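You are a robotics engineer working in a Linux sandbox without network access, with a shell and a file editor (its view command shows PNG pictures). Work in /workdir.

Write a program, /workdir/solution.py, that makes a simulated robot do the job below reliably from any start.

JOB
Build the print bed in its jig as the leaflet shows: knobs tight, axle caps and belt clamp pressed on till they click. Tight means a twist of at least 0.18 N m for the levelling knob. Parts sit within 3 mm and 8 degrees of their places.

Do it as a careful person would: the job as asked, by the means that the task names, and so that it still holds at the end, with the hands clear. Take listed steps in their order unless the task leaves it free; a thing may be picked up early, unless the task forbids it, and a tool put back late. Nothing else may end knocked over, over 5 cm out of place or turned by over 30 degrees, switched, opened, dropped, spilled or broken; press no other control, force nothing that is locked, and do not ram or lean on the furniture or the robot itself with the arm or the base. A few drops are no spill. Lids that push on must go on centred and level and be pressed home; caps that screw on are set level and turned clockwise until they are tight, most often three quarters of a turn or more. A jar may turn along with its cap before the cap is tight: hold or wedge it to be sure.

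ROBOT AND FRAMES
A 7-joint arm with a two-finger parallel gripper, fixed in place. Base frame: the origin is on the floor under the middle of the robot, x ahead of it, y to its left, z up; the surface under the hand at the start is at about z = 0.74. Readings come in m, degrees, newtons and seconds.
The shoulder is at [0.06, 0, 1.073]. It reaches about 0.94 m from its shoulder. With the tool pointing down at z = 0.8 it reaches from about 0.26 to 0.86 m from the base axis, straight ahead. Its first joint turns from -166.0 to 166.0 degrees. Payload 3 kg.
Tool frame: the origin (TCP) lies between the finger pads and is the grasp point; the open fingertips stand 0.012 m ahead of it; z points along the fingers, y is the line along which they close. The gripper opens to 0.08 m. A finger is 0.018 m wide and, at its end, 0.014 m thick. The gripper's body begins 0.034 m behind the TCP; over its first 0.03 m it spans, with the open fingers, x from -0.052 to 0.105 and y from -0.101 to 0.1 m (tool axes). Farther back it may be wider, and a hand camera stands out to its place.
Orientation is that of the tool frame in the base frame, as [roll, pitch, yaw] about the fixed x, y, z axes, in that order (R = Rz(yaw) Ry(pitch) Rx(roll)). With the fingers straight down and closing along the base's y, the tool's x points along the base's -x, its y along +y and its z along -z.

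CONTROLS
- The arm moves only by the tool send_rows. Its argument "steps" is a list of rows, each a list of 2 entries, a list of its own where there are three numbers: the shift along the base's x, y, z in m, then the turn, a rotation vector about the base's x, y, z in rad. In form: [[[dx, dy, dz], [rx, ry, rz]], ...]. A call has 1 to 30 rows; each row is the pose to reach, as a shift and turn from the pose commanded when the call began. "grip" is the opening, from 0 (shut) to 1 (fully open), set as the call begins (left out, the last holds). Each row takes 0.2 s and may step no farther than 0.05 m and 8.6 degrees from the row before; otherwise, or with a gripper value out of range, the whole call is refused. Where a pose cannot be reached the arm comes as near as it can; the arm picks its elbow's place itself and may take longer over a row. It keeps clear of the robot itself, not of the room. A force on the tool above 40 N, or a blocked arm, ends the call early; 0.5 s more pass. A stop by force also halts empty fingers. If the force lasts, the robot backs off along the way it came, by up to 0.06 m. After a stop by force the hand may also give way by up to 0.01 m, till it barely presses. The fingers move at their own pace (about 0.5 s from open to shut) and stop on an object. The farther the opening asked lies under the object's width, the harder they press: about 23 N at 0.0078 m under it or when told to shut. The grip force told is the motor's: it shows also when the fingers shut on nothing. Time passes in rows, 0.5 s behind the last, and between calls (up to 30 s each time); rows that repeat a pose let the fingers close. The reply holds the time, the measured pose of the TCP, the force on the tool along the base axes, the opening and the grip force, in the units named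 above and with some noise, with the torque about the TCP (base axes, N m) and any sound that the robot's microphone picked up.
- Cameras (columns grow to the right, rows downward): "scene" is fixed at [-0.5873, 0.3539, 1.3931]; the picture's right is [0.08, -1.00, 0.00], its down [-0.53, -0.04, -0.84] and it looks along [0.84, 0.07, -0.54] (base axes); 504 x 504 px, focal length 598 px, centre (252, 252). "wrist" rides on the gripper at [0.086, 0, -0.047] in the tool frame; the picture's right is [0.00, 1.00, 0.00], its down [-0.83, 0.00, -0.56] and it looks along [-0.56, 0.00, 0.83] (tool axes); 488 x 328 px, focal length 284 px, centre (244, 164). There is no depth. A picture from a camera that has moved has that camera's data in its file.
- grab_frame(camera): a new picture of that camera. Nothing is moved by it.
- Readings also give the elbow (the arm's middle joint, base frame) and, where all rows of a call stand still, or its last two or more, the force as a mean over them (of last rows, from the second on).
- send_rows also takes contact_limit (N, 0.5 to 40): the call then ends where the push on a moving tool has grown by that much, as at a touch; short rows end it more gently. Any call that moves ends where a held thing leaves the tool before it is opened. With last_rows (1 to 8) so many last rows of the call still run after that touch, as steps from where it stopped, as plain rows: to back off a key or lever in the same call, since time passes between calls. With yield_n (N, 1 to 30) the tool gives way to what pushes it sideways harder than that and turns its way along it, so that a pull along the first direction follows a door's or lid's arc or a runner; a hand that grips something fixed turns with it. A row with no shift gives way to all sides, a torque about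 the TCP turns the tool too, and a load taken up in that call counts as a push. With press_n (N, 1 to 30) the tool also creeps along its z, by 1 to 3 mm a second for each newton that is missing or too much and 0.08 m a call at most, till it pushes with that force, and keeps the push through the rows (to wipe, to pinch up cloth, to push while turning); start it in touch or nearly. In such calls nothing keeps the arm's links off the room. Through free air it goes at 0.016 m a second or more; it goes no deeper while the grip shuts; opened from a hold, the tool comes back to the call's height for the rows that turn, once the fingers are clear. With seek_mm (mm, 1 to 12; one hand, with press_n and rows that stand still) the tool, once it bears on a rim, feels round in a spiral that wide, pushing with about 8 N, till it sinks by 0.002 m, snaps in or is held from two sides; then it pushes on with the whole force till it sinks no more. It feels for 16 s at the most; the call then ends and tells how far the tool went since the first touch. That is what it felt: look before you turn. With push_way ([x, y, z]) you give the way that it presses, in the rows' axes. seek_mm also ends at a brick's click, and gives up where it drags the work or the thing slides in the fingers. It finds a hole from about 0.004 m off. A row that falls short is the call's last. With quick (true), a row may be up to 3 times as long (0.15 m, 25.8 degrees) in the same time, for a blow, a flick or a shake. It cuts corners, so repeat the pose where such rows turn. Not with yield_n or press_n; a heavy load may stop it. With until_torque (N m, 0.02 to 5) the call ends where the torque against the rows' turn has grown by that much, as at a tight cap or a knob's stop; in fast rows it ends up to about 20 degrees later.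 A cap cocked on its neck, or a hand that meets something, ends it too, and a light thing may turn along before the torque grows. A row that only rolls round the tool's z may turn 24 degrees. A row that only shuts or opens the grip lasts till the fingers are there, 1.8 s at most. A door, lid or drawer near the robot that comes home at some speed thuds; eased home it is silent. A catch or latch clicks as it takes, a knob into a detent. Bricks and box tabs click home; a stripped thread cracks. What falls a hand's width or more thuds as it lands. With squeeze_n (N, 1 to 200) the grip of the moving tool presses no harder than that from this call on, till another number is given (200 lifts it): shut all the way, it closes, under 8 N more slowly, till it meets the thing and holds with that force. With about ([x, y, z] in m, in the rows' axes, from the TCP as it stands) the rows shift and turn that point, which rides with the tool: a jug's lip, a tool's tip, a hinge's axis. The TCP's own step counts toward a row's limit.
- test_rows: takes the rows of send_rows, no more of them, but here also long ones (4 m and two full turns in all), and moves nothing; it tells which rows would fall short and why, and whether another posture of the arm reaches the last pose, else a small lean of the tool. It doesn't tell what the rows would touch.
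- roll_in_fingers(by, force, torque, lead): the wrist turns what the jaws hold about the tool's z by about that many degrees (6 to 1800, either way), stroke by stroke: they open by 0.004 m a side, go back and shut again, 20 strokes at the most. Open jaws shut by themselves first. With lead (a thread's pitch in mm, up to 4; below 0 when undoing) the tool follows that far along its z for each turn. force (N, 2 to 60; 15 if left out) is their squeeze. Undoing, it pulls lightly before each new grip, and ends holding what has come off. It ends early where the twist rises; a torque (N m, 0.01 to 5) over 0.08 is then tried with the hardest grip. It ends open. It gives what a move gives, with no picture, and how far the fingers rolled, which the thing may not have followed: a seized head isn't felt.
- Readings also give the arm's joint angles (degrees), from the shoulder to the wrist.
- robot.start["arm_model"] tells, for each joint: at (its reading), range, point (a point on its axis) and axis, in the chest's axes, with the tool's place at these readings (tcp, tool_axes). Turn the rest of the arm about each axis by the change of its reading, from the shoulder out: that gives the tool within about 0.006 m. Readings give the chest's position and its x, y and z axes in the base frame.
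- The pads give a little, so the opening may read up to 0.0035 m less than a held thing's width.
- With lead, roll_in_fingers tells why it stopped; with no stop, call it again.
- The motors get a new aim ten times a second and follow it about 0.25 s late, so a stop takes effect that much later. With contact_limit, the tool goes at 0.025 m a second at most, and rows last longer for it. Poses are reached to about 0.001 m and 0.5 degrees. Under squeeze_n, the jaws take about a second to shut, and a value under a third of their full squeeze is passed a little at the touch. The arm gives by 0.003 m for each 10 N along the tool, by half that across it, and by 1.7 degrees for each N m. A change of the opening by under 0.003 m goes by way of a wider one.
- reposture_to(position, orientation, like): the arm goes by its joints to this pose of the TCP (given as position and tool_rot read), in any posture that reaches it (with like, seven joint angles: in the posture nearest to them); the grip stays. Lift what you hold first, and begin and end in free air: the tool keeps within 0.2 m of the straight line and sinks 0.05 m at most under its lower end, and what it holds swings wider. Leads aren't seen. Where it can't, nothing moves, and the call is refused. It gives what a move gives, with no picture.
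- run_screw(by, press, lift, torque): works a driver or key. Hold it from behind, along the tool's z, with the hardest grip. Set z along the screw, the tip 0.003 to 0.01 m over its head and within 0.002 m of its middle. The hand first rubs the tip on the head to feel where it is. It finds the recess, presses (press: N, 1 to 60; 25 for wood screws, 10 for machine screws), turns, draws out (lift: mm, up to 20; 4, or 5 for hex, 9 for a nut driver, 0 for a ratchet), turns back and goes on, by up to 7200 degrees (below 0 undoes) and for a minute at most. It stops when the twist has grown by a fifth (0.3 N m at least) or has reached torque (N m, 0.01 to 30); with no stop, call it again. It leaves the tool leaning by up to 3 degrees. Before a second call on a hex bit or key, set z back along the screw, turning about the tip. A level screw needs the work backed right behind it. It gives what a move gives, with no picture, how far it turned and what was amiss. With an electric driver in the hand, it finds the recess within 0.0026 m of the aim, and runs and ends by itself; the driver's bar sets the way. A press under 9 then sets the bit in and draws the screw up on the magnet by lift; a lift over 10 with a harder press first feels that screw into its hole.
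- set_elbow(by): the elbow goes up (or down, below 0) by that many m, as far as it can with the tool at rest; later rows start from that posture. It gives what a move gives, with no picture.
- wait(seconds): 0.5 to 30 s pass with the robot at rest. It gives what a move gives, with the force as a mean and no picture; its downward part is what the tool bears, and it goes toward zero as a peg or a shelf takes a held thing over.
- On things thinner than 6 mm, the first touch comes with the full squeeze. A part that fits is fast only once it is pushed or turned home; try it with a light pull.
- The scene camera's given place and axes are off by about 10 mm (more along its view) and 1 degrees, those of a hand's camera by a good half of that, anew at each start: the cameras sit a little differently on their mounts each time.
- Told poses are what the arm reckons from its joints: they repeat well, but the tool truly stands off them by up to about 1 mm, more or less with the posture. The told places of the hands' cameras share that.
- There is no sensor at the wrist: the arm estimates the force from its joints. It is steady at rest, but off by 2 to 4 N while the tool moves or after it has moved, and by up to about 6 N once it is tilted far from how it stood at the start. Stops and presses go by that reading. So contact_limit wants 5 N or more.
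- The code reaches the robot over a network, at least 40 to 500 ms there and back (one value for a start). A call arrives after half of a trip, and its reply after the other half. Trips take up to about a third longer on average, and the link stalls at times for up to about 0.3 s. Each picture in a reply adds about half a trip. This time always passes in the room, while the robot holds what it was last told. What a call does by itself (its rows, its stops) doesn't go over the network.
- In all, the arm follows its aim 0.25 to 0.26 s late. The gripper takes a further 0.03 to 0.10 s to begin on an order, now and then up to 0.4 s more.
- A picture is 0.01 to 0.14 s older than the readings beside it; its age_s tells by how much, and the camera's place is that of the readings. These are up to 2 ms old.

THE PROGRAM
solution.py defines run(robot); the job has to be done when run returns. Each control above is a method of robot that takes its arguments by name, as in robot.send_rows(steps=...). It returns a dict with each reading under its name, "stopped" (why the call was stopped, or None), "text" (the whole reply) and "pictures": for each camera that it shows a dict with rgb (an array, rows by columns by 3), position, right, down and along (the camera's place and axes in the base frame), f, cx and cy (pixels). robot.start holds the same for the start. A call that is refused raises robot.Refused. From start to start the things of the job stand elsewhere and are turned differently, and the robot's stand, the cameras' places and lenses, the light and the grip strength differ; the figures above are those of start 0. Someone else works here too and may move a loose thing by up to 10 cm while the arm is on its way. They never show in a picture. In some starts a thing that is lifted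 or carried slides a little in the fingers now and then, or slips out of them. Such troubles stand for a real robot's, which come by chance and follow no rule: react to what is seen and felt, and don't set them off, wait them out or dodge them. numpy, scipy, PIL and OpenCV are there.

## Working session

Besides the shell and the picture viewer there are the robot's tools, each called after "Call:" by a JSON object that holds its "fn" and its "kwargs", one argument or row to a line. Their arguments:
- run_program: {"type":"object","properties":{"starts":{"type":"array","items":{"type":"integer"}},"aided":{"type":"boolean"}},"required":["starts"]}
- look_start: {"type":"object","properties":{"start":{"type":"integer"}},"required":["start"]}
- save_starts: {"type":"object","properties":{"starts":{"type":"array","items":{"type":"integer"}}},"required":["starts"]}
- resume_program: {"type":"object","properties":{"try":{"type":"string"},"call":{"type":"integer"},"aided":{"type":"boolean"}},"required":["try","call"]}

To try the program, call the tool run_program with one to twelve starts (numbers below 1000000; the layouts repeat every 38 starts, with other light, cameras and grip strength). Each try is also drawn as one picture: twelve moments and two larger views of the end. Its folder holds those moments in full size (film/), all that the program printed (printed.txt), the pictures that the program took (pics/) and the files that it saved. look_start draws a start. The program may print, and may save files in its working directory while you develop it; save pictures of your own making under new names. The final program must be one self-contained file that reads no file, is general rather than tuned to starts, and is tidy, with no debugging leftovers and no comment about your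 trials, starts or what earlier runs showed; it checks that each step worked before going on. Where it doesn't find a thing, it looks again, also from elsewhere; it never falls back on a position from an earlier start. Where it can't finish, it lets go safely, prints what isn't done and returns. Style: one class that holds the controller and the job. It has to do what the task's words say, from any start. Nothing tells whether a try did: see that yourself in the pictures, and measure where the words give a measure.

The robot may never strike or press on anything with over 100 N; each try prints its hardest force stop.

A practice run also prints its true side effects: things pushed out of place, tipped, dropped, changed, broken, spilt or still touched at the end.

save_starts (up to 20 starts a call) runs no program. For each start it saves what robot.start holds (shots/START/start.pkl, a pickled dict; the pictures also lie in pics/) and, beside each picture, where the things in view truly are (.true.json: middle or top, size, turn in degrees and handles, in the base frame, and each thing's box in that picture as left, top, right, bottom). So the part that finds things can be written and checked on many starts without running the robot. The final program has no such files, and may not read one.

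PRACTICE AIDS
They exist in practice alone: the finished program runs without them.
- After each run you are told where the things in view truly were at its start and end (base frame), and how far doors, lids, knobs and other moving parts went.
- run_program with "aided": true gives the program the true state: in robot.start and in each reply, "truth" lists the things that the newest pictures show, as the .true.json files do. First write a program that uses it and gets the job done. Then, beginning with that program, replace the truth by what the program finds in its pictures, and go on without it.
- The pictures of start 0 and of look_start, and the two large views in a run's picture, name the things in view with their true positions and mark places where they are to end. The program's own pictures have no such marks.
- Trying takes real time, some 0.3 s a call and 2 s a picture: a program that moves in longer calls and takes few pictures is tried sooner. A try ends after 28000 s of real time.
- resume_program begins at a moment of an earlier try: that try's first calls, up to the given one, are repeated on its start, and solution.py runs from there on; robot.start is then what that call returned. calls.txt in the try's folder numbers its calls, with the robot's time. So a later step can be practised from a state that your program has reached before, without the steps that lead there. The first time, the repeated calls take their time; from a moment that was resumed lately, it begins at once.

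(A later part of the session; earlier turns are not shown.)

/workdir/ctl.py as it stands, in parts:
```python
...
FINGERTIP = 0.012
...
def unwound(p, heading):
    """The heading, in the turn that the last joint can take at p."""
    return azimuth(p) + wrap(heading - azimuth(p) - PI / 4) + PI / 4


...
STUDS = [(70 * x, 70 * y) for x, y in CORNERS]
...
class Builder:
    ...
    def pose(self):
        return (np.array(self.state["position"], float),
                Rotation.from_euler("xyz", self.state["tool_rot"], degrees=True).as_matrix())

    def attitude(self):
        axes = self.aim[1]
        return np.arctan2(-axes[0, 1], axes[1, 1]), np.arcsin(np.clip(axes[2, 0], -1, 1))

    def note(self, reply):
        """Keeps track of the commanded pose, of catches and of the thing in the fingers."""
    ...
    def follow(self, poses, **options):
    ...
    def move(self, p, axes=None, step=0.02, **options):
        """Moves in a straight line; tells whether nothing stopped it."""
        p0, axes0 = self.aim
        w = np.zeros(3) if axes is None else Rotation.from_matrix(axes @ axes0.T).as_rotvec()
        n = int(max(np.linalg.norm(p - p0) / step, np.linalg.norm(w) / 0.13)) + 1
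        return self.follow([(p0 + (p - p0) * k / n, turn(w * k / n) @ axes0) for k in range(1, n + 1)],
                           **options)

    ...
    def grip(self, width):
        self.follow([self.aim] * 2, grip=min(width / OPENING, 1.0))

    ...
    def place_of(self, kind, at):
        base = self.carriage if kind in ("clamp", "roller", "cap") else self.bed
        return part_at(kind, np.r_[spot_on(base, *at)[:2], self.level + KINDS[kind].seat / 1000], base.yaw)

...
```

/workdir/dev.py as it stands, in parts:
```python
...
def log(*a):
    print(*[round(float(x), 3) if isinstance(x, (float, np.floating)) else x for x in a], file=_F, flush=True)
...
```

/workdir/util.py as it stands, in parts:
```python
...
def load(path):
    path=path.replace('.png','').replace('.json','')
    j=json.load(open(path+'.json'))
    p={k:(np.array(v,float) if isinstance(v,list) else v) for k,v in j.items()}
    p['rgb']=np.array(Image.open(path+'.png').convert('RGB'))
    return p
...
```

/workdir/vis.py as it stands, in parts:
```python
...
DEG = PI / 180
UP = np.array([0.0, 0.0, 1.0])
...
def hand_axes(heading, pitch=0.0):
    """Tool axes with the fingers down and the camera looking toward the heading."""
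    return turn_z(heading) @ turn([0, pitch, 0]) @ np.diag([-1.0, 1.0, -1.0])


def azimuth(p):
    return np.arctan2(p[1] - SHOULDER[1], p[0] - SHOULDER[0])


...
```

```bash
cd /workdir && sed -n 420,700p ctl.py; cat dev.py devutil.py util.py short.sh
```

```text
        for grasp in options:
            inner, lean = 500 * grasp.width + 2, 18 * np.tan(grasp.pitch)
            finger = slab(-9 + min(lean, 0), 9 + max(lean, 0), inner, inner + 18, 0, 3)
            points = np.vstack([finger, finger * [1, -1, 1]]) @ turn_z(grasp.heading).T + grasp.p - cells[0, 0]
            grasp.room = 0.01 if part.kind == "carriage" else map_coordinates(room, 1000 * points.T[1::-1], order=1).min()
            failures = sum(np.linalg.norm(grasp.p - p) < 0.01 and abs(wrap(grasp.heading - heading, PI)) < 25 * DEG
                           for p, heading in self.blocked)
            grasp.score = (min(grasp.room, 0.006) / 0.006 + 4 * (grasp.room > 0.001) - 2 * grasp.rough - 3 * failures
                           - 0.15 * abs(wrap(grasp.heading - azimuth(grasp.p))) - abs(grasp.pitch))
        if not options:
            self.forget(part)
            raise Setback(f"the hand cannot get at the {part.kind}")
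        return max(options, key=lambda grasp: grasp.score)

    def take(self, part, grasp):
        log("grasp", part.kind, "rough" * grasp.rough, round(radius(grasp.p), 3), round(wrap(grasp.heading - azimuth(grasp.p)) / DEG), round(grasp.pitch / DEG), grasp.room, self.leaflet_gap(grasp.p, hand_axes(grasp.heading, grasp.pitch)))  # DEV
        gap = 0.01 if grasp.room > 0.003 else 0.007
        self.travel(grasp.p + UP * 0.032, grasp.heading, grasp.pitch, grip=(grasp.width + gap) / OPENING)
        self.move(grasp.p, step=0.005, contact_limit=10)
        if np.linalg.norm(self.pose()[0] - grasp.p) > 0.0025:
            self.blocked.append((grasp.p, grasp.heading))
            raise Setback(f"the fingers met something on their way to the {part.kind}")
        self.grip(0)
        width = self.state["gripper_width"]
        if not grasp.width - 0.004 < width < grasp.width + 0.003:
            self.grip(max(width, grasp.width) + gap)
            raise Setback(f"the fingers missed the {part.kind}")
        self.forget(part)
        p, axes = self.pose()
        big = part.kind == "carriage"
        self.load = SimpleNamespace(kind=part.kind, p=axes.T @ (part.p - p), axes=axes.T @ turn_z(part.yaw),
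                                    width=width, hang=p[2] - part.p[2] + 0.004 * big, reach=0.11 if big else 0.04,
                                    origin=part)
        if not grasp.rough:
            self.load.p[1] = 0
            shift, twist, fit = self.see_load()
            log("held", part.kind, self.load.p * 1000, shift * 1000, twist / DEG, fit, width)  # DEV
            if fit > 0.5:
                self.load.p, self.load.axes = self.load.p + shift, turn_z(twist) @ self.load.axes

    def see_load(self):
        """How far the thing in the fingers looks shifted and twisted from where it should be."""
        view, load = self.snap(), self.load
        kind = "bearing" if load.kind == "roller" else load.kind

        def model(x):
            return placed(SHAPES[kind], view.tcp + view.tool @ (load.p + [x[0], x[1], 0]),
                          view.tool @ turn_z(x[2]) @ load.axes)

        spread = np.array([0.01, 0.001, 0.02 if kind in KEYED else 0.002])
        fits = [fit_outline([view], kind, model, [x, 0, 0], (5, 3), spread)[:2] for x in (0, 0.003, -0.003)]
        x, fit = max(fits, key=lambda each: each[1] - 20 * abs(each[0][0]))
        return np.array([x[0], x[1], 0]), x[2], fit

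    def let_go(self):
        """Opens the fingers a little and draws them off upward."""
        width, self.load = self.load.width, None
        self.grip(width + 0.008)
        self.move(self.pose()[0] + UP * 0.05, step=0.012)

    def free_spot(self):
        room = cv2.distanceTransform(self.free.astype(np.uint8), cv2.DIST_L2, 5) * MAP_CELL
        cells = self.cells + UP * self.level
        distance = np.linalg.norm((cells - SHOULDER)[..., :2], axis=-1)
        handy = ((distance > 0.38) & (distance < 0.72) & (local(self.leaflet, cells)[..., 1] < -0.11)
                 & (abs(local(self.jig, cells)[..., :2]).max(axis=-1) > 0.17))
        score = handy * (10 + 20 * np.minimum(room, 0.05) - np.linalg.norm(cells - self.aim[0], axis=-1))
        spot = cells[np.unravel_index(score.argmax(), score.shape)]
        self.free &= np.linalg.norm(cells - spot, axis=-1) > 0.02
        return spot

    def put_down(self):
        """Sets the load on a free spot of the bench, turned so that it is easy to take again."""
        load, (heading, pitch) = self.load, self.attitude()
        yaw = np.arctan2(*(self.aim[1] @ load.axes)[1::-1, 0])
        if load.kind == "carriage":
            spot, by = load.origin.p, load.origin.yaw - yaw
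        else:
            spot = self.free_spot()
            turns = azimuth(spot) - azimuth(self.aim[0]) + np.arange(-180, 180, 15) * DEG
            turns = [by for by in turns if wrist_allows(spot, heading + by)
                     and (load.kind != "guide" or abs(wrap(yaw + by + PI / 2 - azimuth(spot) - PI / 4)) < 130 * DEG)]
            by = min(turns, key=lambda by: abs(wrap(by)))
        at = spot - hand_axes(heading + by, pitch) @ load.p
        self.travel(at + UP * 0.03, heading + by, pitch)
        self.move(at - UP * 0.003, step=0.003, contact_limit=8)
        self.loose.append(part_at(load.kind, spot))
        self.let_go()

    def drag(self):
        """Draws the carriage over the bench, by the clearest way that brings it within easy reach."""
        part = self.load.origin
        cells = self.cells + UP * self.level
        x, y, _ = np.moveaxis(local(part, cells), -1, 0)
        others = cells[~self.free & ~carriage_covers(x, y, 0.012) & (np.hypot(x, y) < 0.25)]

        def cost(way):
            goal = part_at("carriage", part.p + way, part.yaw)
            swept = sum(carriage_covers(*local(part, others - way * t).T[:2], 0.005).sum() for t in (0.35, 0.7, 1))
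            easy = any(self.arm_allows(grasp) for grasp in self.grasps(goal, False))
            return swept + 300 * np.linalg.norm(way) + 2000 * max(0, radius(goal.p) - 0.76) + 500 * (not easy)

        way = min((turn_z(azimuth(part.p) + a * DEG) @ [-length, 0, 0] for a in range(-75, 76, 15)
                   for length in (0.04, 0.07, 0.1)), key=cost)
        log("drag", way * 1000, cost(way))  # DEV
        self.move(self.aim[0] + way, step=0.005, contact_limit=15)
        self.aim = self.pose()
        self.loose.append(part_at("carriage", part.p + way))
        self.let_go()

    def fetch(self, kind):
        """Ends with a part of the kind in the fingers, ready to be mounted."""
        for _ in range(4):
            self.raise_elbow()
            part, view = self.find(kind)
            grasp = self.plan_grasp(view, part)
            self.take(part, grasp)
            if not grasp.rough:
                return
            if kind == "carriage":
                self.drag()
            else:
                self.put_down()
        raise Setback(f"the {kind} could not be brought within easy reach")

    # ------------------------------------------------------------ mounting parts

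    def place_of(self, kind, at):
        base = self.carriage if kind in ("clamp", "roller", "cap") else self.bed
        return part_at(kind, np.r_[spot_on(base, *at)[:2], self.level + KINDS[kind].seat / 1000], base.yaw)

    def check_hold(self):
        shift, twist, fit = self.see_load()
        log("hold", self.load.kind, shift * 1000, twist / DEG, fit)  # DEV
        if fit < 0.4 or np.linalg.norm(shift) > (0.0012 if self.load.kind in KEYED else 0.0028):
            raise Setback(f"the {self.load.kind} slid in the fingers")

    def insert(self, place):
        """Lowers the load over its stud or axle, or into its slot, till it bears."""
        kind, load = place.kind, self.load
        heading = self.facing(place.p, place.yaw + (PI if kind in ("roller", "cap") else PI / 2))
        if kind in KEYED:
            yaw = np.arctan2(*(hand_axes(heading) @ load.axes)[1::-1, 0])
            heading += wrap(place.yaw - yaw, SYMMETRY[kind])
        axes = hand_axes(heading)
        seated = place.p - axes @ load.p
        entry = (KINDS[kind].entry - KINDS[kind].seat) / 1000

        def height():
            return self.pose()[0][2] - seated[2]

        def lower(start):
            self.move(start + UP * (entry + 0.005), step=0.004, contact_limit=8)
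            self.move(start - UP * 0.003, step=0.003, contact_limit=8)
            log("lowered", kind, (self.pose()[0] - seated) * 1000)  # DEV
            return height() < entry - 0.004

        self.travel(seated + UP * (entry + 0.012), heading)
        for aside in (0, 1.3, -1.3, 2.6, -2.6) if kind == "guide" else (0, 0):
            self.check_hold()
            if lower(seated + axes[:, 0] * aside / 1000):
                break
            if kind != "guide":
                self.press(10, seek_mm=5)
                log("sought", kind, (self.pose()[0] - seated) * 1000)  # DEV
                if height() < entry - 0.004:
                    break
            self.move(self.aim[0] + UP * 0.01, step=0.005)
        else:
            raise Setback(f"the {kind} did not go on")
        if kind in ("clamp", "cap"):
            for force in 18, 28:
                self.press(force)
                if self.latched:
                    break
        elif kind != "knob" and height() > 0.002:
            self.press(10)
        log("inserted", kind, (self.pose()[0] - seated) * 1000, self.latched)  # DEV

    def twist(self):
        """Turns the knob between the fingers on, and measures the twist that it bears."""
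        self.grip(0)
        p, axes = self.aim
        self.follow([(p, turn_z(-k * DEG) @ axes) for k in range(2, 26, 2)], until_torque=TWIST_WANTED)
        self.aim = self.pose()
        held = np.mean([self.note(self.robot.wait(seconds=0.5))["ft_torque"][2] for _ in range(2)])
        self.grip(0.058)
        free = np.mean([self.note(self.robot.wait(seconds=0.5))["ft_torque"][2] for _ in range(2)])
        log("twist", held, free)  # DEV
        return held - free

    def tighten(self, place):
        p, axes = self.pose()
        centre = np.r_[(p + axes @ self.load.p)[:2], place.p[2] + FINGERTIP + 0.002]
        turns_left = (THREAD_START - KINDS["knob"].seat) / THREAD_LEAD
        self.load = None
        self.grip(0.058)
        while turns_left > -4:
            self.move(centre, hand_axes(self.attitude()[0]), step=0.003)
            reply = self.note(self.robot.roll_in_fingers(by=720 if turns_left > 0.5 else 360, force=15,
                                                         torque=TWIST_WANTED, lead=THREAD_LEAD))
            self.aim = self.pose()
            turns_left -= max(reply["fingers rolled"], 90) / 360
            if reply["stopped"] or turns_left < -0.7:
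                self.raise_elbow()
                heading = unwound(centre, self.attitude()[0])
                for each in np.linspace(heading, unwound(centre, self.ahead), 3)[1:]:
                    self.move(centre, hand_axes(each))
                if self.twist() >= TWIST_ENOUGH:
                    self.move(centre + UP * 0.05, step=0.012)
                    log("turns left", turns_left)  # DEV
                    return
        raise Unfinished("a knob does not get tight")

    def sits(self, place):
        """Whether the picture from just above a place shows its part on the seat."""
        view = self.snap()
        kind = "bearing" if place.kind == "roller" else place.kind
        seen = refine([view], part_at(kind, place.p, place.yaw), (6, 4), spread=(0.0003, 0.0003, 0.01))
        shape = silhouette(view, solids_of(seen)) & view.seen
        share = colour_mask(view, place.kind)[shape].mean()
        log("sits", kind, local(place, seen.p) * 1000, seen.fit, seen.shown, share)  # DEV
        return True

    def mount(self, kind, at):
        for _ in range(8):
            try:
                if self.load:
                    self.put_down()
                self.fetch(kind)
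                place, self.latched = self.place_of(kind, at), False
                self.insert(place)
                if kind == "knob":
                    self.tighten(place)
                else:
                    self.let_go()
                if self.sits(place):
                    self.mounted.append(place)
                    return
            except Setback as setback:
                print(f"Trying again: {setback}.")
                log("SETBACK", setback)  # DEV
        raise Unfinished(f"the {kind} could not be mounted")

    def run(self):
        try:
            self.find_jig()
            self.find_leaflet()
            self.survey(list(KINDS))
            log("stock", sorted((p.kind, round(p.overlap, 2)) for p in self.loose))  # DEV
            for kind, at in STEPS:
                self.mount(kind, at)
                if kind == "carriage":
                    self.carriage = self.mounted[-1]
                if kind in ("carriage", "knob"):
                    self.measure_assembly()
            print("The print bed is built.")
        except (Unfinished, Setback) as reason:
            print(f"Stopped: {reason}. Not done:", ", ".join(kind for kind, _ in STEPS[len(self.mounted):]))
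        if self.load:
            self.put_down()
        self.look_at(self.jig.p + UP * 0.02, 0.25, self.ahead, 10 * DEG)


import pickle as _pk, time as _time, traceback as _tb
np.set_printoptions(suppress=True, precision=2, linewidth=200)
_F = open("log.txt", "w")
def log(*a):
    print(*[round(float(x), 3) if isinstance(x, (float, np.floating)) else x for x in a], file=_F, flush=True)
class _Proxy:
    def __init__(s, r): s.r = r; s.start = r.start; s.Refused = r.Refused; s.n = 0; s.last = r.start; s.pics = []; s.b = None; s.states = {}
    def __getattr__(s, name):
        f = getattr(s.r, name)
        def call(**k):
            r = f(**k); s.n += 1
            kk = {a: (round(b, 2) if a != "steps" and not isinstance(b, (str, list)) else b if a != "steps" else (len(b), np.round(np.array(b[-1][0]) * 1000, 1).tolist())) for a, b in k.items()}
            if "position" in r:
                s.last = r
                extra = [l for l in r["text"].split("\n") if l.split(":")[0] not in ("time_s", "position", "tool_rot", "ft_force", "ft_torque", "gripper_width", "grasp_force", "joint angles", "elbow", "chest position", "chest axes", "joints allow a turn about the tool's z of", "mean force")]
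                log(f"  #{s.n} t{r['time_s']:.0f} {name[:6]} {kk} -> {r['position']} F{r['ft_force']} Tz{r['ft_torque'][2]} w{r['gripper_width']} J{[round(j) for j in r['joint angles']]}", *extra)
            if name == "grab_frame":
                log(f"  #{s.n} picture {len(s.pics)}")
                pic = dict(list(r["pictures"].values())[0]); pic["rgb"] = cv2.imencode(".png", pic["rgb"])[1]
                s.pics.append(dict(n=s.n, pic=pic, state={a: s.last[a] for a in ("position", "tool_rot", "gripper_width")}, truth=r.get("truth"),
                                   load=_pk.loads(_pk.dumps(s.b.load)), done=len(s.b.mounted)))
                s.states[s.n] = _pk.dumps({k: v for k, v in vars(s.b).items() if k not in ("robot", "state", "cells", "free")})
            return r
        return call
def run(robot):
    p = _Proxy(robot); t = _time.time(); b = None
    try:
        p.b = b = Builder(p)
        main(b)
    except Exception:
        log(_tb.format_exc()); print(_tb.format_exc()[-400:])
    finally:
        _pk.dump(dict(pics=p.pics, states=p.states, free=b.free, b={k: v for k, v in vars(b).items() if k not in ("robot", "state", "cells", "free")}), open("pics.pkl", "wb"))
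        log("real", _time.time() - t, "cpu", _time.process_time())
from util import *
import importlib, sys
src=open('/workdir/vis.py').read()+open('/workdir/ctl.py').read()
exec(src, globals())
np.set_printoptions(suppress=True, precision=2, linewidth=200)
def log(*a): print(*a)
def loadrun(name):
    D=pickle.load(open(f'/workdir/runs/{name}/pics.pkl','rb')); B=SimpleNamespace(**D['b'])
    def V(i):
        e=D['pics'][i]; pic=dict(e['pic'])
        if pic['rgb'].ndim<3: pic['rgb']=cv2.imdecode(pic['rgb'],1)
        v=make_view(pic,B.bench); v.load=e.get('load'); v.truth=e.get('truth')
        v.tcp=np.array(e['state']['position'],float); v.tool=v.axes@MOUNT.T
        v.pos=v.tcp+v.tool@B.eye[0]; v.axes=v.tool@B.eye[1]; v.width=e['state']['gripper_width']; v.n=e['n']
        return v
    return B,V,D
def draw(v,solids,S=4,box_=None,img=None,col=(0,255,255)):
    im=cv2.resize(v.rgb.astype(np.uint8),None,fx=S,fy=S,interpolation=cv2.INTER_CUBIC) if img is None else img
    if solids:
        l=outline(v,solids,1.5); px=outline_pixels(v,solids,l)
        for u in px: cv2.circle(im,tuple(np.round((u+.5)*S-.5).astype(int)),1,col,-1)
    if box_: x0,y0,x1,y1=box_; im=im[y0*S:y1*S,x0*S:x1*S]
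    return im
import json, pickle, glob, numpy as np, cv2
from PIL import Image
def load(path):
    path=path.replace('.png','').replace('.json','')
    j=json.load(open(path+'.json'))
    p={k:(np.array(v,float) if isinstance(v,list) else v) for k,v in j.items()}
    p['rgb']=np.array(Image.open(path+'.png').convert('RGB'))
    return p
def ray(p,u,v): return p['along']+p['right']*(u-p['cx'])/p['f']+p['down']*(v-p['cy'])/p['f']
def hit(p,u,v,z):
    d=ray(p,u,v); return p['position']+d*(z-p['position'][2])/d[2]
def proj(p,X):
    d=np.asarray(X,float)-p['position']; z=d@p['along']
    return np.stack([p['cx']+p['f']*(d@p['right'])/z,p['cy']+p['f']*(d@p['down'])/z],-1)
def start(s): return pickle.load(open(f'/workdir/shots/{s}/start.pkl','rb'))
def truth(s): return json.load(open(f'/workdir/shots/{s}/pics/000_scene.true.json'))['things']
def sheet(ims,cols,name,scale=1,labels=None):
    ims=[cv2.resize(i,None,fx=scale,fy=scale,interpolation=cv2.INTER_CUBIC) if scale!=1 else i.copy() for i in ims]
    if labels:
        for i,l in zip(ims,labels): cv2.putText(i,str(l),(4,16),0,0.55,(255,255,0),2)
    h=max(i.shape[0] for i in ims); w=max(i.shape[1] for i in ims)
    rows=(len(ims)+cols-1)//cols
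    out=np.zeros((rows*h,cols*w,3),np.uint8)
    for k,i in enumerate(ims):
        if i.ndim==2: i=np.dstack([i]*3)
        out[k//cols*h:k//cols*h+i.shape[0],k%cols*w:k%cols*w+i.shape[1]]=i
    Image.fromarray(out).save('/workdir/v/'+name+'.png')
#!/bin/bash
sed -e 's/the force on the tool changed by as much as was asked.*/CONTACT/' -e "s/{'steps': //" -e 's/mean force: \[[^]]*\]//' -e "s/'contact_limit'/cl/" -e 's/send_r //' -e 's/000000*[0-9]}/}/' -e 's/9999999*[0-9]*}/}/' "$@"
```

```bash
cd /workdir && ls runs | tail -8; ls runs/011_start0; ./short.sh runs/011_start0/log.txt | sed -n '/#160 /,/#200 /p' | cut -c1-330
```

```text
006_start29
007_start0
008_start0
009_start0
010_start0
011_start0
011_start1
011_start3
calls.txt
film
film.png
log.txt
pics
pics.pkl
printed.txt
solution.py
  #160 t308 set_el {'by': 0.15} -> [0.3624, 0.4173, 0.897] F[-0.8, 1.1, -1.0] Tz0.01 w0.08 J[29, 21, 25, 118, -6, 63, 13] out of reach, approached as far as the arm can: row 1
  #161 t312 (12, [31.8, -248.7, -64.9]), 'grip': 1.0} -> [0.3942, 0.1677, 0.8322] F[0.4, 1.1, -2.6] Tz-0.05 w0.08 J[12, 3, 14, 161, -3, 16, 2]
  #162 picture 54
seen knob [398.63 173.51 740.03] 2.828 0.956 0.975
grasp knob  0.38 -9 0 0.006 0.292
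  #163 t315 (9, [4.2, 5.7, -45.0]), 'grip': 0.66} -> [0.3993, 0.1736, 0.7866] F[0.0, 1.4, 1.6] Tz0.13 w0.0529 J[17, 14, 7, 158, -12, 9, 18]
  #164 t317 (7, [-0.3, -0.0, -31.8]), cl: 10} -> [0.3983, 0.1733, 0.755] F[0.3, 0.0, -0.5] Tz0.02 w0.0529 J[21, 20, 2, 156, -15, 4, 21]
  #165 t318 (2, [0.0, 0.0, 0.0]), 'grip': 0.0} -> [0.3982, 0.1734, 0.755] F[0.4, -0.6, -0.6] Tz0.0 w0.0426 J[21, 20, 2, 156, -15, 4, 21]
  #166 picture 55
held knob [-0.42  0.   14.98] [-0.36  0.05  0.  ] -0.015 0.799 0.043
  #167 t323 (21, [-47.8, 333.4, 59.5])} -> [0.3509, 0.5068, 0.8146] F[0.0, 1.3, 0.2] Tz0.05 w0.0426 J[41, 31, 19, 119, -18, 32, 27]
  #168 picture 56
hold knob [ 0.11 -0.09  0.  ] -0.016 0.77
  #169 t325 (2, [-0.0, 0.0, -7.0]), cl: 8} -> [0.3511, 0.5069, 0.8072] F[-0.3, 1.5, 1.0] Tz0.04 w0.0426 J[41, 32, 18, 119, -18, 32, 27]
  #170 t327 (8, [0.0, 0.0, -23.5]), cl: 8} -> [0.3506, 0.507, 0.7916] F[0.0, 1.7, 0.7] Tz0.09 w0.0426 J[42, 34, 18, 118, -20, 30, 28] stopped in row 7: CONTACT
lowered knob [-0.24  0.1   4.6 ]
inserted knob [-0.24  0.1   4.6 ] False
  #171 t328 (2, [0.0, 0.0, 0.0]), 'grip': 0.72} -> [0.3506, 0.507, 0.7916] F[0.0, 1.5, 0.4] Tz0.08 w0.0576 J[42, 34, 18, 118, -20, 30, 28]
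  #172 t329 (2, [0.3, 0.7, -5.6])} -> [0.3514, 0.5076, 0.7857] F[0.3, 1.5, 0.0] Tz0.16 w0.0576 J[42, 35, 17, 118, -20, 30, 28]
  #173 t382 roll_i {'by': 720, 'force': 15, 'torque': 0.3, 'lead': 0.8} -> [0.3519, 0.507, 0.7852] F[-1.0, 1.2, -0.9] Tz-0.05 w0.0658 J[55, 34, 5, 118, -7, 29, 20] fingers rolled: 720.0 strokes: 6
  #174 t383 (1, [-0.8, 0.6, 0.8])} -> [0.3511, 0.5075, 0.785] F[0.9, 0.5, -0.5] Tz-0.05 w0.0658 J[54, 34, 6, 118, -6, 28, 20]
  #175 t438 roll_i {'by': 720, 'force': 15, 'torque': 0.3, 'lead': 0.8} -> [0.3512, 0.5077, 0.7846] F[0.9, 0.8, -0.3] Tz-0.1 w0.0645 J[123, 70, -68, 112, 78, 63, 119] fingers rolled: 720.0 strokes: 7
  #176 t439 (1, [-0.1, -0.1, 1.4])} -> [0.3511, 0.5078, 0.7855] F[1.5, 0.9, -1.4] Tz-0.09 w0.0645 J[123, 71, -69, 112, 78, 64, 119]
  #177 t501 roll_i {'by': 720, 'force': 15, 'torque': 0.3, 'lead': 0.8} -> [0.3517, 0.5075, 0.7843] F[-0.5, 0.4, 0.5] Tz-0.06 w0.0665 J[64, 34, -3, 118, 2, 28, -19] fingers rolled: 720.0 strokes: 6
  #178 t502 (1, [-0.6, 0.1, 1.7])} -> [0.3511, 0.5077, 0.7867] F[0.3, 0.5, -0.4] Tz-0.17 w0.0665 J[63, 33, -3, 118, 2, 28, -19]
  #179 t517 roll_i {'by': 360, 'force': 15, 'torque': 0.3, 'lead': 0.8} -> [0.3516, 0.5076, 0.7869] F[0.1, 0.8, 0.2] Tz-0.03 w0.0658 J[58, 33, 2, 118, -2, 29, -28] fingers rolled: 37.0 strokes: 2 stopped: the twist at the wrist rose to the torque asked for
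  #180 t519 (4, [-0.5, 0.0, -0.9])} -> [0.3511, 0.5075, 0.7862] F[0.2, 0.8, -1.0] Tz-0.04 w0.0658 J[62, 33, -2, 118, 3, 28, -10]
  #181 t520 (4, [0.0, 0.0, 0.0])} -> [0.351, 0.5075, 0.7858] F[0.9, 0.8, -0.3] Tz-0.14 w0.0658 J[67, 34, -6, 118, 7, 29, 10]
  #182 t522 (2, [0.0, 0.0, 0.0]), 'grip': 0.0} -> [0.3514, 0.5073, 0.7858] F[0.3, 1.2, -0.3] Tz-0.16 w0.0426 J[66, 34, -6, 118, 7, 29, 10]
  #183 t524 (12, [0.0, 0.0, 0.0]), 'until_torque': 0.3} -> [0.3518, 0.5072, 0.7858] F[0.1, 1.9, -0.1] Tz-0.18 w0.0426 J[68, 34, -7, 118, 8, 29, 15] stopped in row 4: the torque grew by the amount asked; the commanded pose is now the measured one
  #184 t525 wait {'seconds': 0.5} -> [0.3517, 0.5072, 0.7858] F[-0.9, 1.3, -0.3] Tz-0.04 w0.0426 J[68, 34, -7, 118, 8, 29, 15]
  #185 t526 wait {'seconds': 0.5} -> [0.3517, 0.5072, 0.7858] F[-0.2, 2.4, -0.4] Tz-0.13 w0.0426 J[68, 34, -7, 118, 8, 29, 15]
  #186 t528 (2, [0.0, 0.0, 0.0]), 'grip': 0.72} -> [0.3518, 0.5072, 0.7858] F[-0.2, 1.0, -0.9] Tz-0.08 w0.0576 J[68, 34, -7, 118, 8, 29, 15]
  #187 t529 wait {'seconds': 0.5} -> [0.3517, 0.5072, 0.7858] F[0.2, 1.2, -0.8] Tz-0.09 w0.0576 J[68, 34, -7, 118, 8, 29, 15]
  #188 t530 wait {'seconds': 0.5} -> [0.3517, 0.5072, 0.7858] F[0.2, 1.3, -0.6] Tz-0.08 w0.0576 J[68, 34, -7, 118, 8, 29, 15]
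twist -0.085 -0.085
  #189 t531 (1, [-0.7, 0.4, 0.2])} -> [0.3517, 0.5072, 0.7858] F[0.4, 1.4, -0.5] Tz-0.1 w0.0576 J[68, 34, -7, 118, 8, 29, 15]
  #190 t543 roll_i {'by': 360, 'force': 15, 'torque': 0.3, 'lead': 0.8} -> [0.3516, 0.5074, 0.7857] F[0.4, 1.2, -1.5] Tz-0.14 w0.065 J[68, 34, -8, 118, 9, 28, 21] fingers rolled: 1.0 strokes: 2 stopped: the twist at the wrist rose to the torque asked for
  #191 t544 (1, [-0.5, 0.2, 0.3])} -> [0.3514, 0.5075, 0.7863] F[-0.8, 0.8, 0.1] Tz-0.21 w0.065 J[67, 34, -7, 118, 8, 28, 16]
  #192 t545 (1, [0.0, 0.0, 0.0])} -> [0.3511, 0.5077, 0.7857] F[1.1, 1.0, -1.2] Tz-0.08 w0.065 J[66, 34, -5, 118, 6, 28, 10]
  #193 t547 (2, [0.0, 0.0, 0.0]), 'grip': 0.0} -> [0.3514, 0.5075, 0.7857] F[-0.4, 1.8, -0.6] Tz-0.19 w0.0429 J[66, 34, -5, 118, 6, 28, 11]
  #194 t548 (12, [0.0, 0.0, 0.0]), 'until_torque': 0.3} -> [0.3515, 0.5075, 0.7857] F[-0.8, 1.7, -1.4] Tz-0.12 w0.0429 J[66, 34, -6, 118, 6, 28, 12] stopped in row 2: the torque grew by the amount asked; the commanded pose is now the measured one
  #195 t549 wait {'seconds': 0.5} -> [0.3515, 0.5076, 0.7857] F[-0.6, 2.7, -1.6] Tz-0.09 w0.0429 J[66, 34, -6, 118, 6, 28, 11]
  #196 t550 wait {'seconds': 0.5} -> [0.3516, 0.5075, 0.7857] F[-0.6, 3.0, -1.3] Tz-0.13 w0.0429 J[66, 34, -6, 118, 6, 28, 11]
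  #197 t552 (2, [0.0, 0.0, 0.0]), 'grip': 0.72} -> [0.3516, 0.5075, 0.7857] F[-0.1, 2.5, -1.6] Tz0.09 w0.0579 J[66, 34, -6, 118, 6, 28, 11]
  #198 t553 wait {'seconds': 0.5} -> [0.3516, 0.5075, 0.7857] F[0.2, 2.4, -1.8] Tz0.06 w0.0579 J[66, 34, -6, 118, 6, 28, 11]
  #199 t554 wait {'seconds': 0.5} -> [0.3516, 0.5075, 0.7857] F[0.1, 2.0, -1.8] Tz0.09 w0.0579 J[66, 34, -6, 118, 6, 28, 11]
twist -0.11 0.075
  #200 t555 (1, [-0.4, 0.1, 0.3])} -> [0.3516, 0.5075, 0.7857] F[0.1, 2.1, -1.7] Tz0.09 w0.0579 J[66, 34, -6, 118, 6, 28, 11]
```

View /workdir/start0/pics/000_scene.png

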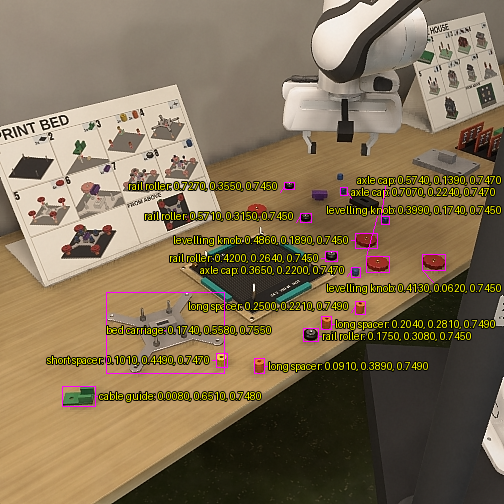

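```bash
cd /workdir && cat > exp.py <<'EOF'
def restore(b, run, n):
    D = _pk.load(open(f"/workdir/runs/{run}/pics.pkl", "rb"))
    vars(b).update(_pk.loads(D["states"][n])); b.free = D["free"]; b.aim = b.pose()
def knob_truth(b):
    r = b.robot.grab_frame(camera="wrist")
    t = r.get("truth"); t = t["things"] if isinstance(t, dict) else t
    p = b.pose()[0]
    return [x for x in t if "knob" in str(x.get("name")) and np.linalg.norm(np.array(x.get("middle", x.get("top")))[:2] - p[:2]) < 0.02]
def tz(b, n=8):
    return np.mean([b.note(b.robot.wait(seconds=0.5))["ft_torque"][2] for _ in range(n)])
def main(b):
    restore(b, "011_start0", 168)
    place = b.place_of("knob", STUDS[0])
    p, axes = b.pose()
    centre = np.r_[(p + axes @ b.load.p)[:2], place.p[2] + FINGERTIP + 0.002]
    b.load = None
    log(knob_truth(b))
    b.move(centre, step=0.003)
    def roll(to, drop=0.0, **o):
        h = unwound(centre, b.attitude()[0])
        n = int(abs(to - h) / (23 * DEG)) + 1
        p0 = b.aim[0]
        return b.follow([(p0 - UP * drop * k / n, hand_axes(h + (to - h) * k / n)) for k in range(1, n + 1)], **o)
    az = azimuth(centre)
    for s in range(8):
        roll(az + 165 * DEG, b.aim[0][2] - centre[2] - 0.0005)
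        b.grip(0)
        roll(az - 75 * DEG, 0.00053)
        b.grip(0.058)
        if s in (0, 3, 7): log(knob_truth(b))
    roll(az + 120 * DEG, b.aim[0][2] - centre[2])
    r = b.note(b.robot.roll_in_fingers(by=360, force=15, torque=0.25, lead=0.8)); b.aim = b.pose()
    log(knob_truth(b))
    b.move(centre, hand_axes(b.attitude()[0]))
    log("open", tz(b))
    b.grip(0)
    log("shut", tz(b))
    h = b.attitude()[0]; p0 = b.aim[0]
    for a in (0.5, 1, 1.5, 2, 3, 4, 6, 8, 11, 15, 20, 26):
        b.follow([(p0, hand_axes(h - a * DEG))])
        t = tz(b)
        log("ramp", a, t, b.state["tool_rot"], b.state["gripper_width"], b.state.get("heard"), [k.get("turn", k) for k in knob_truth(b)])
    b.grip(0.058)
    log("open", tz(b))
EOF
cat vis.py ctl.py dev.py exp.py > solution.py; python -c "
import json;t=json.load(open('shots/0/pics/000_scene.true.json'));print([x for x in t['things'] if 'knob' in x['name']][0])"
```

```text
{'name': 'levelling knob', 'centre': [0.413, 0.062, 0.745], 'size': [0.044, 0.044, 0.01], 'yaw': -144.0, 'tilt': 0, 'foot_top_z': [0.74, 0.75], 'box': [422, 254, 445, 270]}
```

```bash
cd /workdir && sed -i 's/x.get("middle", x.get("top"))/x["centre"]/; s/k.get("turn", k)/k["yaw"]/' exp.py && cat vis.py ctl.py dev.py exp.py > solution.py
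```

```text
(no output)
```

Call:
{"fn": "resume_program", "kwargs": {
  "try": "011_start0",
  "call": 171,
  "aided": true
}}

```text
start 0: the program ran to its end; ended at 594 s after 187 calls; force stops 0; side effects: none; picture: runs/012_start0/film.png
truly, at the start (base frame, m): cable guide middle [0.008, 0.651, 0.748], turned -173.0 degrees; long spacer middle [0.25, 0.221, 0.749], turned 15.0 degrees; long spacer middle [0.091, 0.389, 0.749], turned 160.0 degrees; long spacer middle [0.204, 0.281, 0.749], turned 150.0 degrees; short spacer middle [0.101, 0.449, 0.747], turned 71.0 degrees; bed carriage middle [0.174, 0.558, 0.755], turned -149.0 degrees; rail roller middle [0.727, 0.355, 0.745], turned -81.0 degrees; rail roller middle [0.571, 0.315, 0.745], turned 126.0 degrees; rail roller middle [0.175, 0.308, 0.745], turned -128.0 degrees; rail roller middle [0.42, 0.264, 0.745], turned 39.0 degrees; levelling knob middle [0.413, 0.062, 0.745], turned -144.0 degrees; axle cap middle [0.707, 0.224, 0.747], turned 107.0 degrees; levelling knob middle [0.399, 0.174, 0.745], turned 123.0 degrees; axle cap middle [0.574, 0.139, 0.747], turned -55.0 degrees; levelling knob middle [0.486, 0.189, 0.745], turned 58.0 degrees; axle cap middle [0.365, 0.22, 0.747], turned -57.0 degrees
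truly, at the end (base frame, m): cable guide middle [0.359, 0.515, 0.758], turned -45.0 degrees; long spacer middle [0.352, 0.31, 0.759], turned 29.0 degrees; long spacer middle [0.253, 0.408, 0.759], turned 115.0 degrees; short spacer middle [0.351, 0.507, 0.761], turned 25.0 degrees; bed carriage middle [0.351, 0.408, 0.783], turned 135.0 degrees; rail roller middle [0.727, 0.355, 0.745], turned -81.0 degrees; rail roller middle [0.571, 0.315, 0.745], turned 126.0 degrees; rail roller middle [0.175, 0.308, 0.745], turned -128.0 degrees; rail roller middle [0.42, 0.264, 0.745], turned 39.0 degrees; levelling knob middle [0.413, 0.062, 0.745], turned -144.0 degrees; axle cap middle [0.707, 0.224, 0.747], turned 107.0 degrees; levelling knob middle [0.351, 0.508, 0.777], turned 64.0 degrees; axle cap middle [0.574, 0.139, 0.747], turned -55.0 degrees; levelling knob middle [0.486, 0.189, 0.745], turned 58.0 degrees; axle cap middle [0.365, 0.22, 0.747], turned -57.0 degrees; levelling knob middle [0.598, 0.426, 0.745], turned -16.0 degrees
```

```bash
cd /workdir && ./short.sh runs/012_start0/log.txt | grep -v " wait \|picture" | sed -e "s/'name': 'levelling knob', //; s/'size': [^]]*], //; s/'box.*//" | cut -c1-220
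```

```text
[{'centre': [0.351, 0.508, 0.782], 'yaw': 150.0, 'tilt': 0, 'foot_top_z': [0.777, 0.787]}]
  #2 t330 (2, [0.5, 0.6, -5.5])} -> [0.3519, 0.5072, 0.7865] F[-0.6, 0.4, 0.1] Tz0.1 w0.0576 J[42, 35, 17, 118, -20, 30, 28]
  #3 t332 (8, [0.0, 0.0, 0.5])} -> [0.3515, 0.5071, 0.7866] F[0.0, 1.2, -0.9] Tz-0.06 w0.0576 J[13, 47, 47, 115, -53, 42, -132]
  #4 t334 (2, [0.0, 0.0, 0.0]), 'grip': 0.0} -> [0.3514, 0.5073, 0.7862] F[-1.2, 1.5, -0.9] Tz-0.08 w0.0426 J[13, 48, 47, 115, -53, 42, -132]
  #5 t337 (11, [0.0, 0.0, -0.5])} -> [0.3515, 0.5074, 0.7859] F[-1.7, 1.2, 0.2] Tz-0.15 w0.0426 J[55, 33, 5, 118, -5, 29, 79]
  #6 t338 (2, [0.0, 0.0, 0.0]), 'grip': 0.72} -> [0.3515, 0.5073, 0.7859] F[-0.9, 1.2, 0.3] Tz-0.13 w0.0576 J[55, 33, 5, 118, -5, 29, 79]
[{'centre': [0.352, 0.507, 0.781], 'yaw': -90.0, 'tilt': 0, 'foot_top_z': [0.776, 0.786]}]
  #8 t341 (11, [0.0, 0.0, 0.5])} -> [0.3518, 0.5079, 0.7863] F[-0.1, 0.6, -0.3] Tz0.01 w0.0576 J[14, 48, 47, 114, -53, 42, -132]
  #9 t342 (2, [0.0, 0.0, 0.0]), 'grip': 0.0} -> [0.3516, 0.5071, 0.7869] F[-0.1, 1.0, -1.1] Tz0.0 w0.0432 J[14, 47, 47, 115, -53, 42, -132]
  #10 t345 (11, [0.0, 0.0, -0.5])} -> [0.3518, 0.5071, 0.7864] F[0.8, 1.5, -0.1] Tz-0.13 w0.0432 J[54, 33, 6, 118, -7, 28, 80]
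  #11 t347 (2, [0.0, 0.0, 0.0]), 'grip': 0.72} -> [0.3518, 0.5071, 0.7864] F[1.1, 1.1, 0.8] Tz-0.09 w0.0582 J[54, 33, 6, 118, -7, 28, 80]
  #12 t350 (11, [0.0, 0.0, 0.5])} -> [0.351, 0.5075, 0.7863] F[0.7, 1.6, -1.8] Tz-0.09 w0.0582 J[14, 47, 47, 115, -53, 42, -132]
  #13 t352 (2, [0.0, 0.0, 0.0]), 'grip': 0.0} -> [0.3517, 0.5078, 0.7867] F[0.0, 1.3, -1.0] Tz-0.13 w0.0428 J[14, 47, 46, 115, -53, 42, -131]
  #14 t354 (11, [0.0, 0.0, -0.5])} -> [0.352, 0.5074, 0.786] F[-0.5, -0.4, -1.3] Tz-0.02 w0.0426 J[54, 34, 6, 118, -7, 28, 80]
  #15 t356 (2, [0.0, 0.0, 0.0]), 'grip': 0.72} -> [0.3521, 0.5074, 0.786] F[-0.2, 0.3, -2.1] Tz-0.02 w0.0576 J[54, 34, 6, 118, -7, 28, 79]
  #16 t359 (11, [0.0, 0.0, 0.5])} -> [0.3518, 0.5072, 0.7863] F[-0.1, 3.3, -0.6] Tz-0.09 w0.0576 J[12, 48, 48, 114, -54, 43, -132]
  #17 t360 (2, [0.0, 0.0, 0.0]), 'grip': 0.0} -> [0.3519, 0.5071, 0.7862] F[-0.7, 1.9, -1.4] Tz-0.05 w0.0426 J[12, 48, 48, 114, -54, 43, -132]
  #18 t363 (11, [0.0, 0.0, -0.5])} -> [0.3521, 0.5074, 0.7857] F[1.3, 1.4, -1.2] Tz-0.1 w0.0426 J[54, 34, 6, 118, -7, 29, 80]
  #19 t365 (2, [0.0, 0.0, 0.0]), 'grip': 0.72} -> [0.3522, 0.5074, 0.7857] F[1.3, 1.3, -1.1] Tz-0.09 w0.0576 J[54, 34, 6, 118, -7, 29, 80]
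[{'centre': [0.352, 0.507, 0.78], 'yaw': -91.0, 'tilt': 0, 'foot_top_z': [0.775, 0.785]}]
  #21 t368 (11, [0.0, 0.0, 0.5])} -> [0.3508, 0.5083, 0.7867] F[-0.4, 1.6, -0.5] Tz-0.09 w0.0576 J[13, 48, 47, 114, -54, 43, -132]
  #22 t370 (2, [0.0, 0.0, 0.0]), 'grip': 0.0} -> [0.3512, 0.508, 0.7866] F[-1.4, 1.7, -0.9] Tz-0.07 w0.0432 J[13, 48, 47, 114, -54, 43, -132]
  #23 t373 (11, [0.0, 0.0, -0.5])} -> [0.3517, 0.5077, 0.7859] F[-1.4, 0.8, -0.3] Tz-0.11 w0.0432 J[53, 34, 6, 118, -8, 29, 80]
  #24 t374 (2, [0.0, 0.0, 0.0]), 'grip': 0.72} -> [0.3517, 0.5076, 0.7859] F[-1.2, 1.8, 0.2] Tz-0.08 w0.0582 J[53, 34, 7, 118, -8, 29, 80]
  #25 t377 (11, [0.0, 0.0, 0.5])} -> [0.3508, 0.5085, 0.7868] F[-0.3, 0.6, -0.4] Tz-0.02 w0.0582 J[12, 48, 48, 114, -55, 43, -131]
  #26 t379 (2, [0.0, 0.0, 0.0]), 'grip': 0.0} -> [0.3514, 0.5078, 0.7866] F[0.3, 1.1, -0.6] Tz-0.02 w0.0428 J[12, 48, 48, 114, -55, 43, -131]
  #27 t382 (11, [0.0, 0.0, -0.5])} -> [0.3518, 0.5072, 0.7864] F[0.2, 0.9, -1.5] Tz-0.06 w0.0428 J[53, 34, 6, 118, -7, 28, 80]
  #28 t383 (2, [0.0, 0.0, 0.0]), 'grip': 0.72} -> [0.3518, 0.5072, 0.7864] F[0.1, 1.1, -0.9] Tz-0.07 w0.0578 J[53, 34, 6, 118, -7, 28, 80]
  #29 t386 (11, [0.0, 0.0, 0.5])} -> [0.3511, 0.5071, 0.7866] F[-0.2, 1.7, 0.0] Tz-0.06 w0.0578 J[12, 48, 48, 115, -54, 43, -131]
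  #30 t388 (2, [0.0, 0.0, 0.0]), 'grip': 0.0} -> [0.3513, 0.5075, 0.7866] F[0.3, 2.1, -0.4] Tz-0.05 w0.0426 J[13, 48, 48, 114, -54, 43, -131]
  #31 t391 (11, [0.0, 0.0, -0.5])} -> [0.3519, 0.5077, 0.786] F[2.3, 1.8, -0.6] Tz-0.03 w0.0426 J[53, 34, 7, 118, -8, 29, 80]
  #32 t392 (2, [0.0, 0.0, 0.0]), 'grip': 0.72} -> [0.3515, 0.5079, 0.7859] F[0.2, 1.8, -1.2] Tz-0.06 w0.0576 J[53, 34, 7, 118, -8, 29, 81]
  #33 t395 (11, [0.0, 0.0, 0.5])} -> [0.3517, 0.5084, 0.787] F[-1.0, 1.4, -0.7] Tz-0.06 w0.0576 J[12, 49, 48, 114, -54, 44, -132]
  #34 t397 (2, [0.0, 0.0, 0.0]), 'grip': 0.0} -> [0.3518, 0.5083, 0.7868] F[0.5, 4.8, -1.1] Tz-0.05 w0.0432 J[12, 49, 48, 114, -54, 43, -131]
  #35 t400 (11, [0.0, 0.0, -0.5])} -> [0.3515, 0.5079, 0.7864] F[-0.3, 4.3, -0.7] Tz-0.05 w0.0432 J[53, 34, 6, 118, -8, 29, 80]
  #36 t401 (2, [0.0, 0.0, 0.0]), 'grip': 0.72} -> [0.3515, 0.5078, 0.7863] F[-0.2, 2.5, -0.4] Tz-0.02 w0.0582 J[53, 34, 6, 118, -8, 29, 80]
[{'centre': [0.352, 0.508, 0.777], 'yaw': 29.0, 'tilt': 0, 'foot_top_z': [0.772, 0.782]}]
  #38 t404 (9, [0.0, 0.0, 0.0])} -> [0.3512, 0.508, 0.7859] F[0.1, 0.8, -0.2] Tz-0.05 w0.0582 J[18, 44, 41, 115, -48, 39, -90]
  #39 t431 roll_i {'by': 360, 'force': 15, 'torque': 0.25, 'lead': 0.8} -> [0.3519, 0.508, 0.7851] F[0.2, 1.4, 0.3] Tz0.06 w0.0651 J[38, 36, 21, 117, -25, 31, -28] fingers rolled: 297.0 strokes: 4 stopped: the twist at t
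[{'centre': [0.352, 0.507, 0.777], 'yaw': 79.0, 'tilt': 0, 'foot_top_z': [0.772, 0.782]}]
  #41 t432 (1, [-0.8, -0.2, 0.9])} -> [0.351, 0.508, 0.7863] F[-0.8, 0.5, -0.4] Tz0.0 w0.0651 J[38, 36, 22, 117, -25, 31, -28]
open -0.021
  #50 t443 (2, [0.0, 0.0, 0.0]), 'grip': 0.0} -> [0.3515, 0.5083, 0.7862] F[0.8, 0.8, -0.8] Tz-0.06 w0.0426 J[38, 36, 22, 117, -25, 31, -29]
shut -0.02
  #59 t454 (1, [0.0, 0.0, 0.0])} -> [0.3515, 0.5083, 0.7862] F[0.9, -0.4, -0.2] Tz0.13 w0.0426 J[38, 36, 22, 117, -25, 31, -28]
ramp 0.5 0.071 [-179.9, -0.2, -74.5] 0.043 None [78.0]
  #69 t465 (1, [0.0, 0.0, 0.0])} -> [0.3515, 0.5083, 0.7862] F[0.4, -0.6, -0.2] Tz0.23 w0.0426 J[38, 36, 22, 117, -25, 31, -28]
ramp 1 0.062 [-179.9, -0.2, -74.9] 0.043 None [78.0]
  #79 t476 (1, [0.0, 0.0, 0.0])} -> [0.3515, 0.5083, 0.7862] F[0.8, 0.5, 0.3] Tz0.19 w0.0426 J[38, 36, 21, 117, -25, 31, -28]
ramp 1.5 0.028 [-179.9, -0.2, -75.3] 0.043 None [78.0]
  #89 t486 (1, [0.0, 0.0, 0.0])} -> [0.3515, 0.5083, 0.7862] F[-0.6, 0.4, -0.4] Tz0.15 w0.0426 J[38, 36, 21, 117, -25, 31, -28]
ramp 2 0.044 [-179.9, -0.2, -75.9] 0.043 None [77.0]
  #99 t497 (1, [0.0, 0.0, 0.0])} -> [0.3515, 0.5082, 0.7864] F[1.0, 0.0, -1.1] Tz0.18 w0.0426 J[38, 36, 21, 117, -25, 31, -27]
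ramp 3 0.005 [-179.9, -0.2, -76.8] 0.043 None [76.0]
  #109 t508 (1, [0.0, 0.0, 0.0])} -> [0.3516, 0.5083, 0.7864] F[1.8, 1.1, -1.6] Tz0.28 w0.0426 J[38, 36, 21, 117, -24, 31, -26]
ramp 4 0.015 [-179.9, -0.2, -78.0] 0.043 None [75.0]
  #119 t519 (1, [0.0, 0.0, 0.0])} -> [0.3515, 0.5083, 0.7864] F[2.9, 4.5, -1.1] Tz0.23 w0.0426 J[38, 36, 21, 117, -24, 31, -24]
ramp 6 0.086 [-179.9, -0.1, -80.0] 0.043 None [73.0]
  #129 t530 (1, [0.0, 0.0, 0.0])} -> [0.3518, 0.5082, 0.7864] F[2.2, 0.9, 0.3] Tz0.32 w0.0426 J[39, 36, 20, 117, -24, 31, -22]
ramp 8 0.025 [-179.9, 0.0, -81.9] 0.043 None [71.0]
  #139 t540 (1, [0.0, 0.0, 0.0])} -> [0.3514, 0.5083, 0.7864] F[3.6, 3.6, -0.5] Tz0.35 w0.0428 J[39, 36, 20, 117, -23, 31, -20]
ramp 11 0.004 [-179.9, 0.1, -84.9] 0.043 None [68.0]
  #149 t551 (1, [0.0, 0.0, 0.0])} -> [0.3515, 0.5083, 0.7864] F[2.3, 4.0, -1.2] Tz0.24 w0.0428 J[40, 35, 19, 118, -22, 30, -17]
ramp 15 0.045 [-179.9, 0.2, -88.8] 0.043 None [64.0]
  #159 t562 (1, [-0.4, -0.5, -0.4])} -> [0.3515, 0.5078, 0.7864] F[2.9, 0.8, 1.0] Tz0.21 w0.0429 J[42, 35, 18, 118, -21, 30, -11]
ramp 20 0.039 [-179.7, -0.2, -95.1] 0.043 None [64.0]
  #169 t573 (1, [0.0, 0.0, 0.0])} -> [0.3511, 0.5068, 0.786] F[3.2, 0.2, -0.7] Tz0.23 w0.0428 J[42, 35, 17, 118, -19, 30, -6]
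ramp 26 0.02 [-180.0, -0.3, -101.4] 0.043 None [64.0]
  #179 t584 (2, [0.0, 0.0, 0.0]), 'grip': 0.72} -> [0.3511, 0.5069, 0.7859] F[-0.1, 1.9, 0.1] Tz0.03 w0.0576 J[42, 35, 17, 118, -19, 30, -5]
open 0.024
real 347.896 cpu 1.176
```

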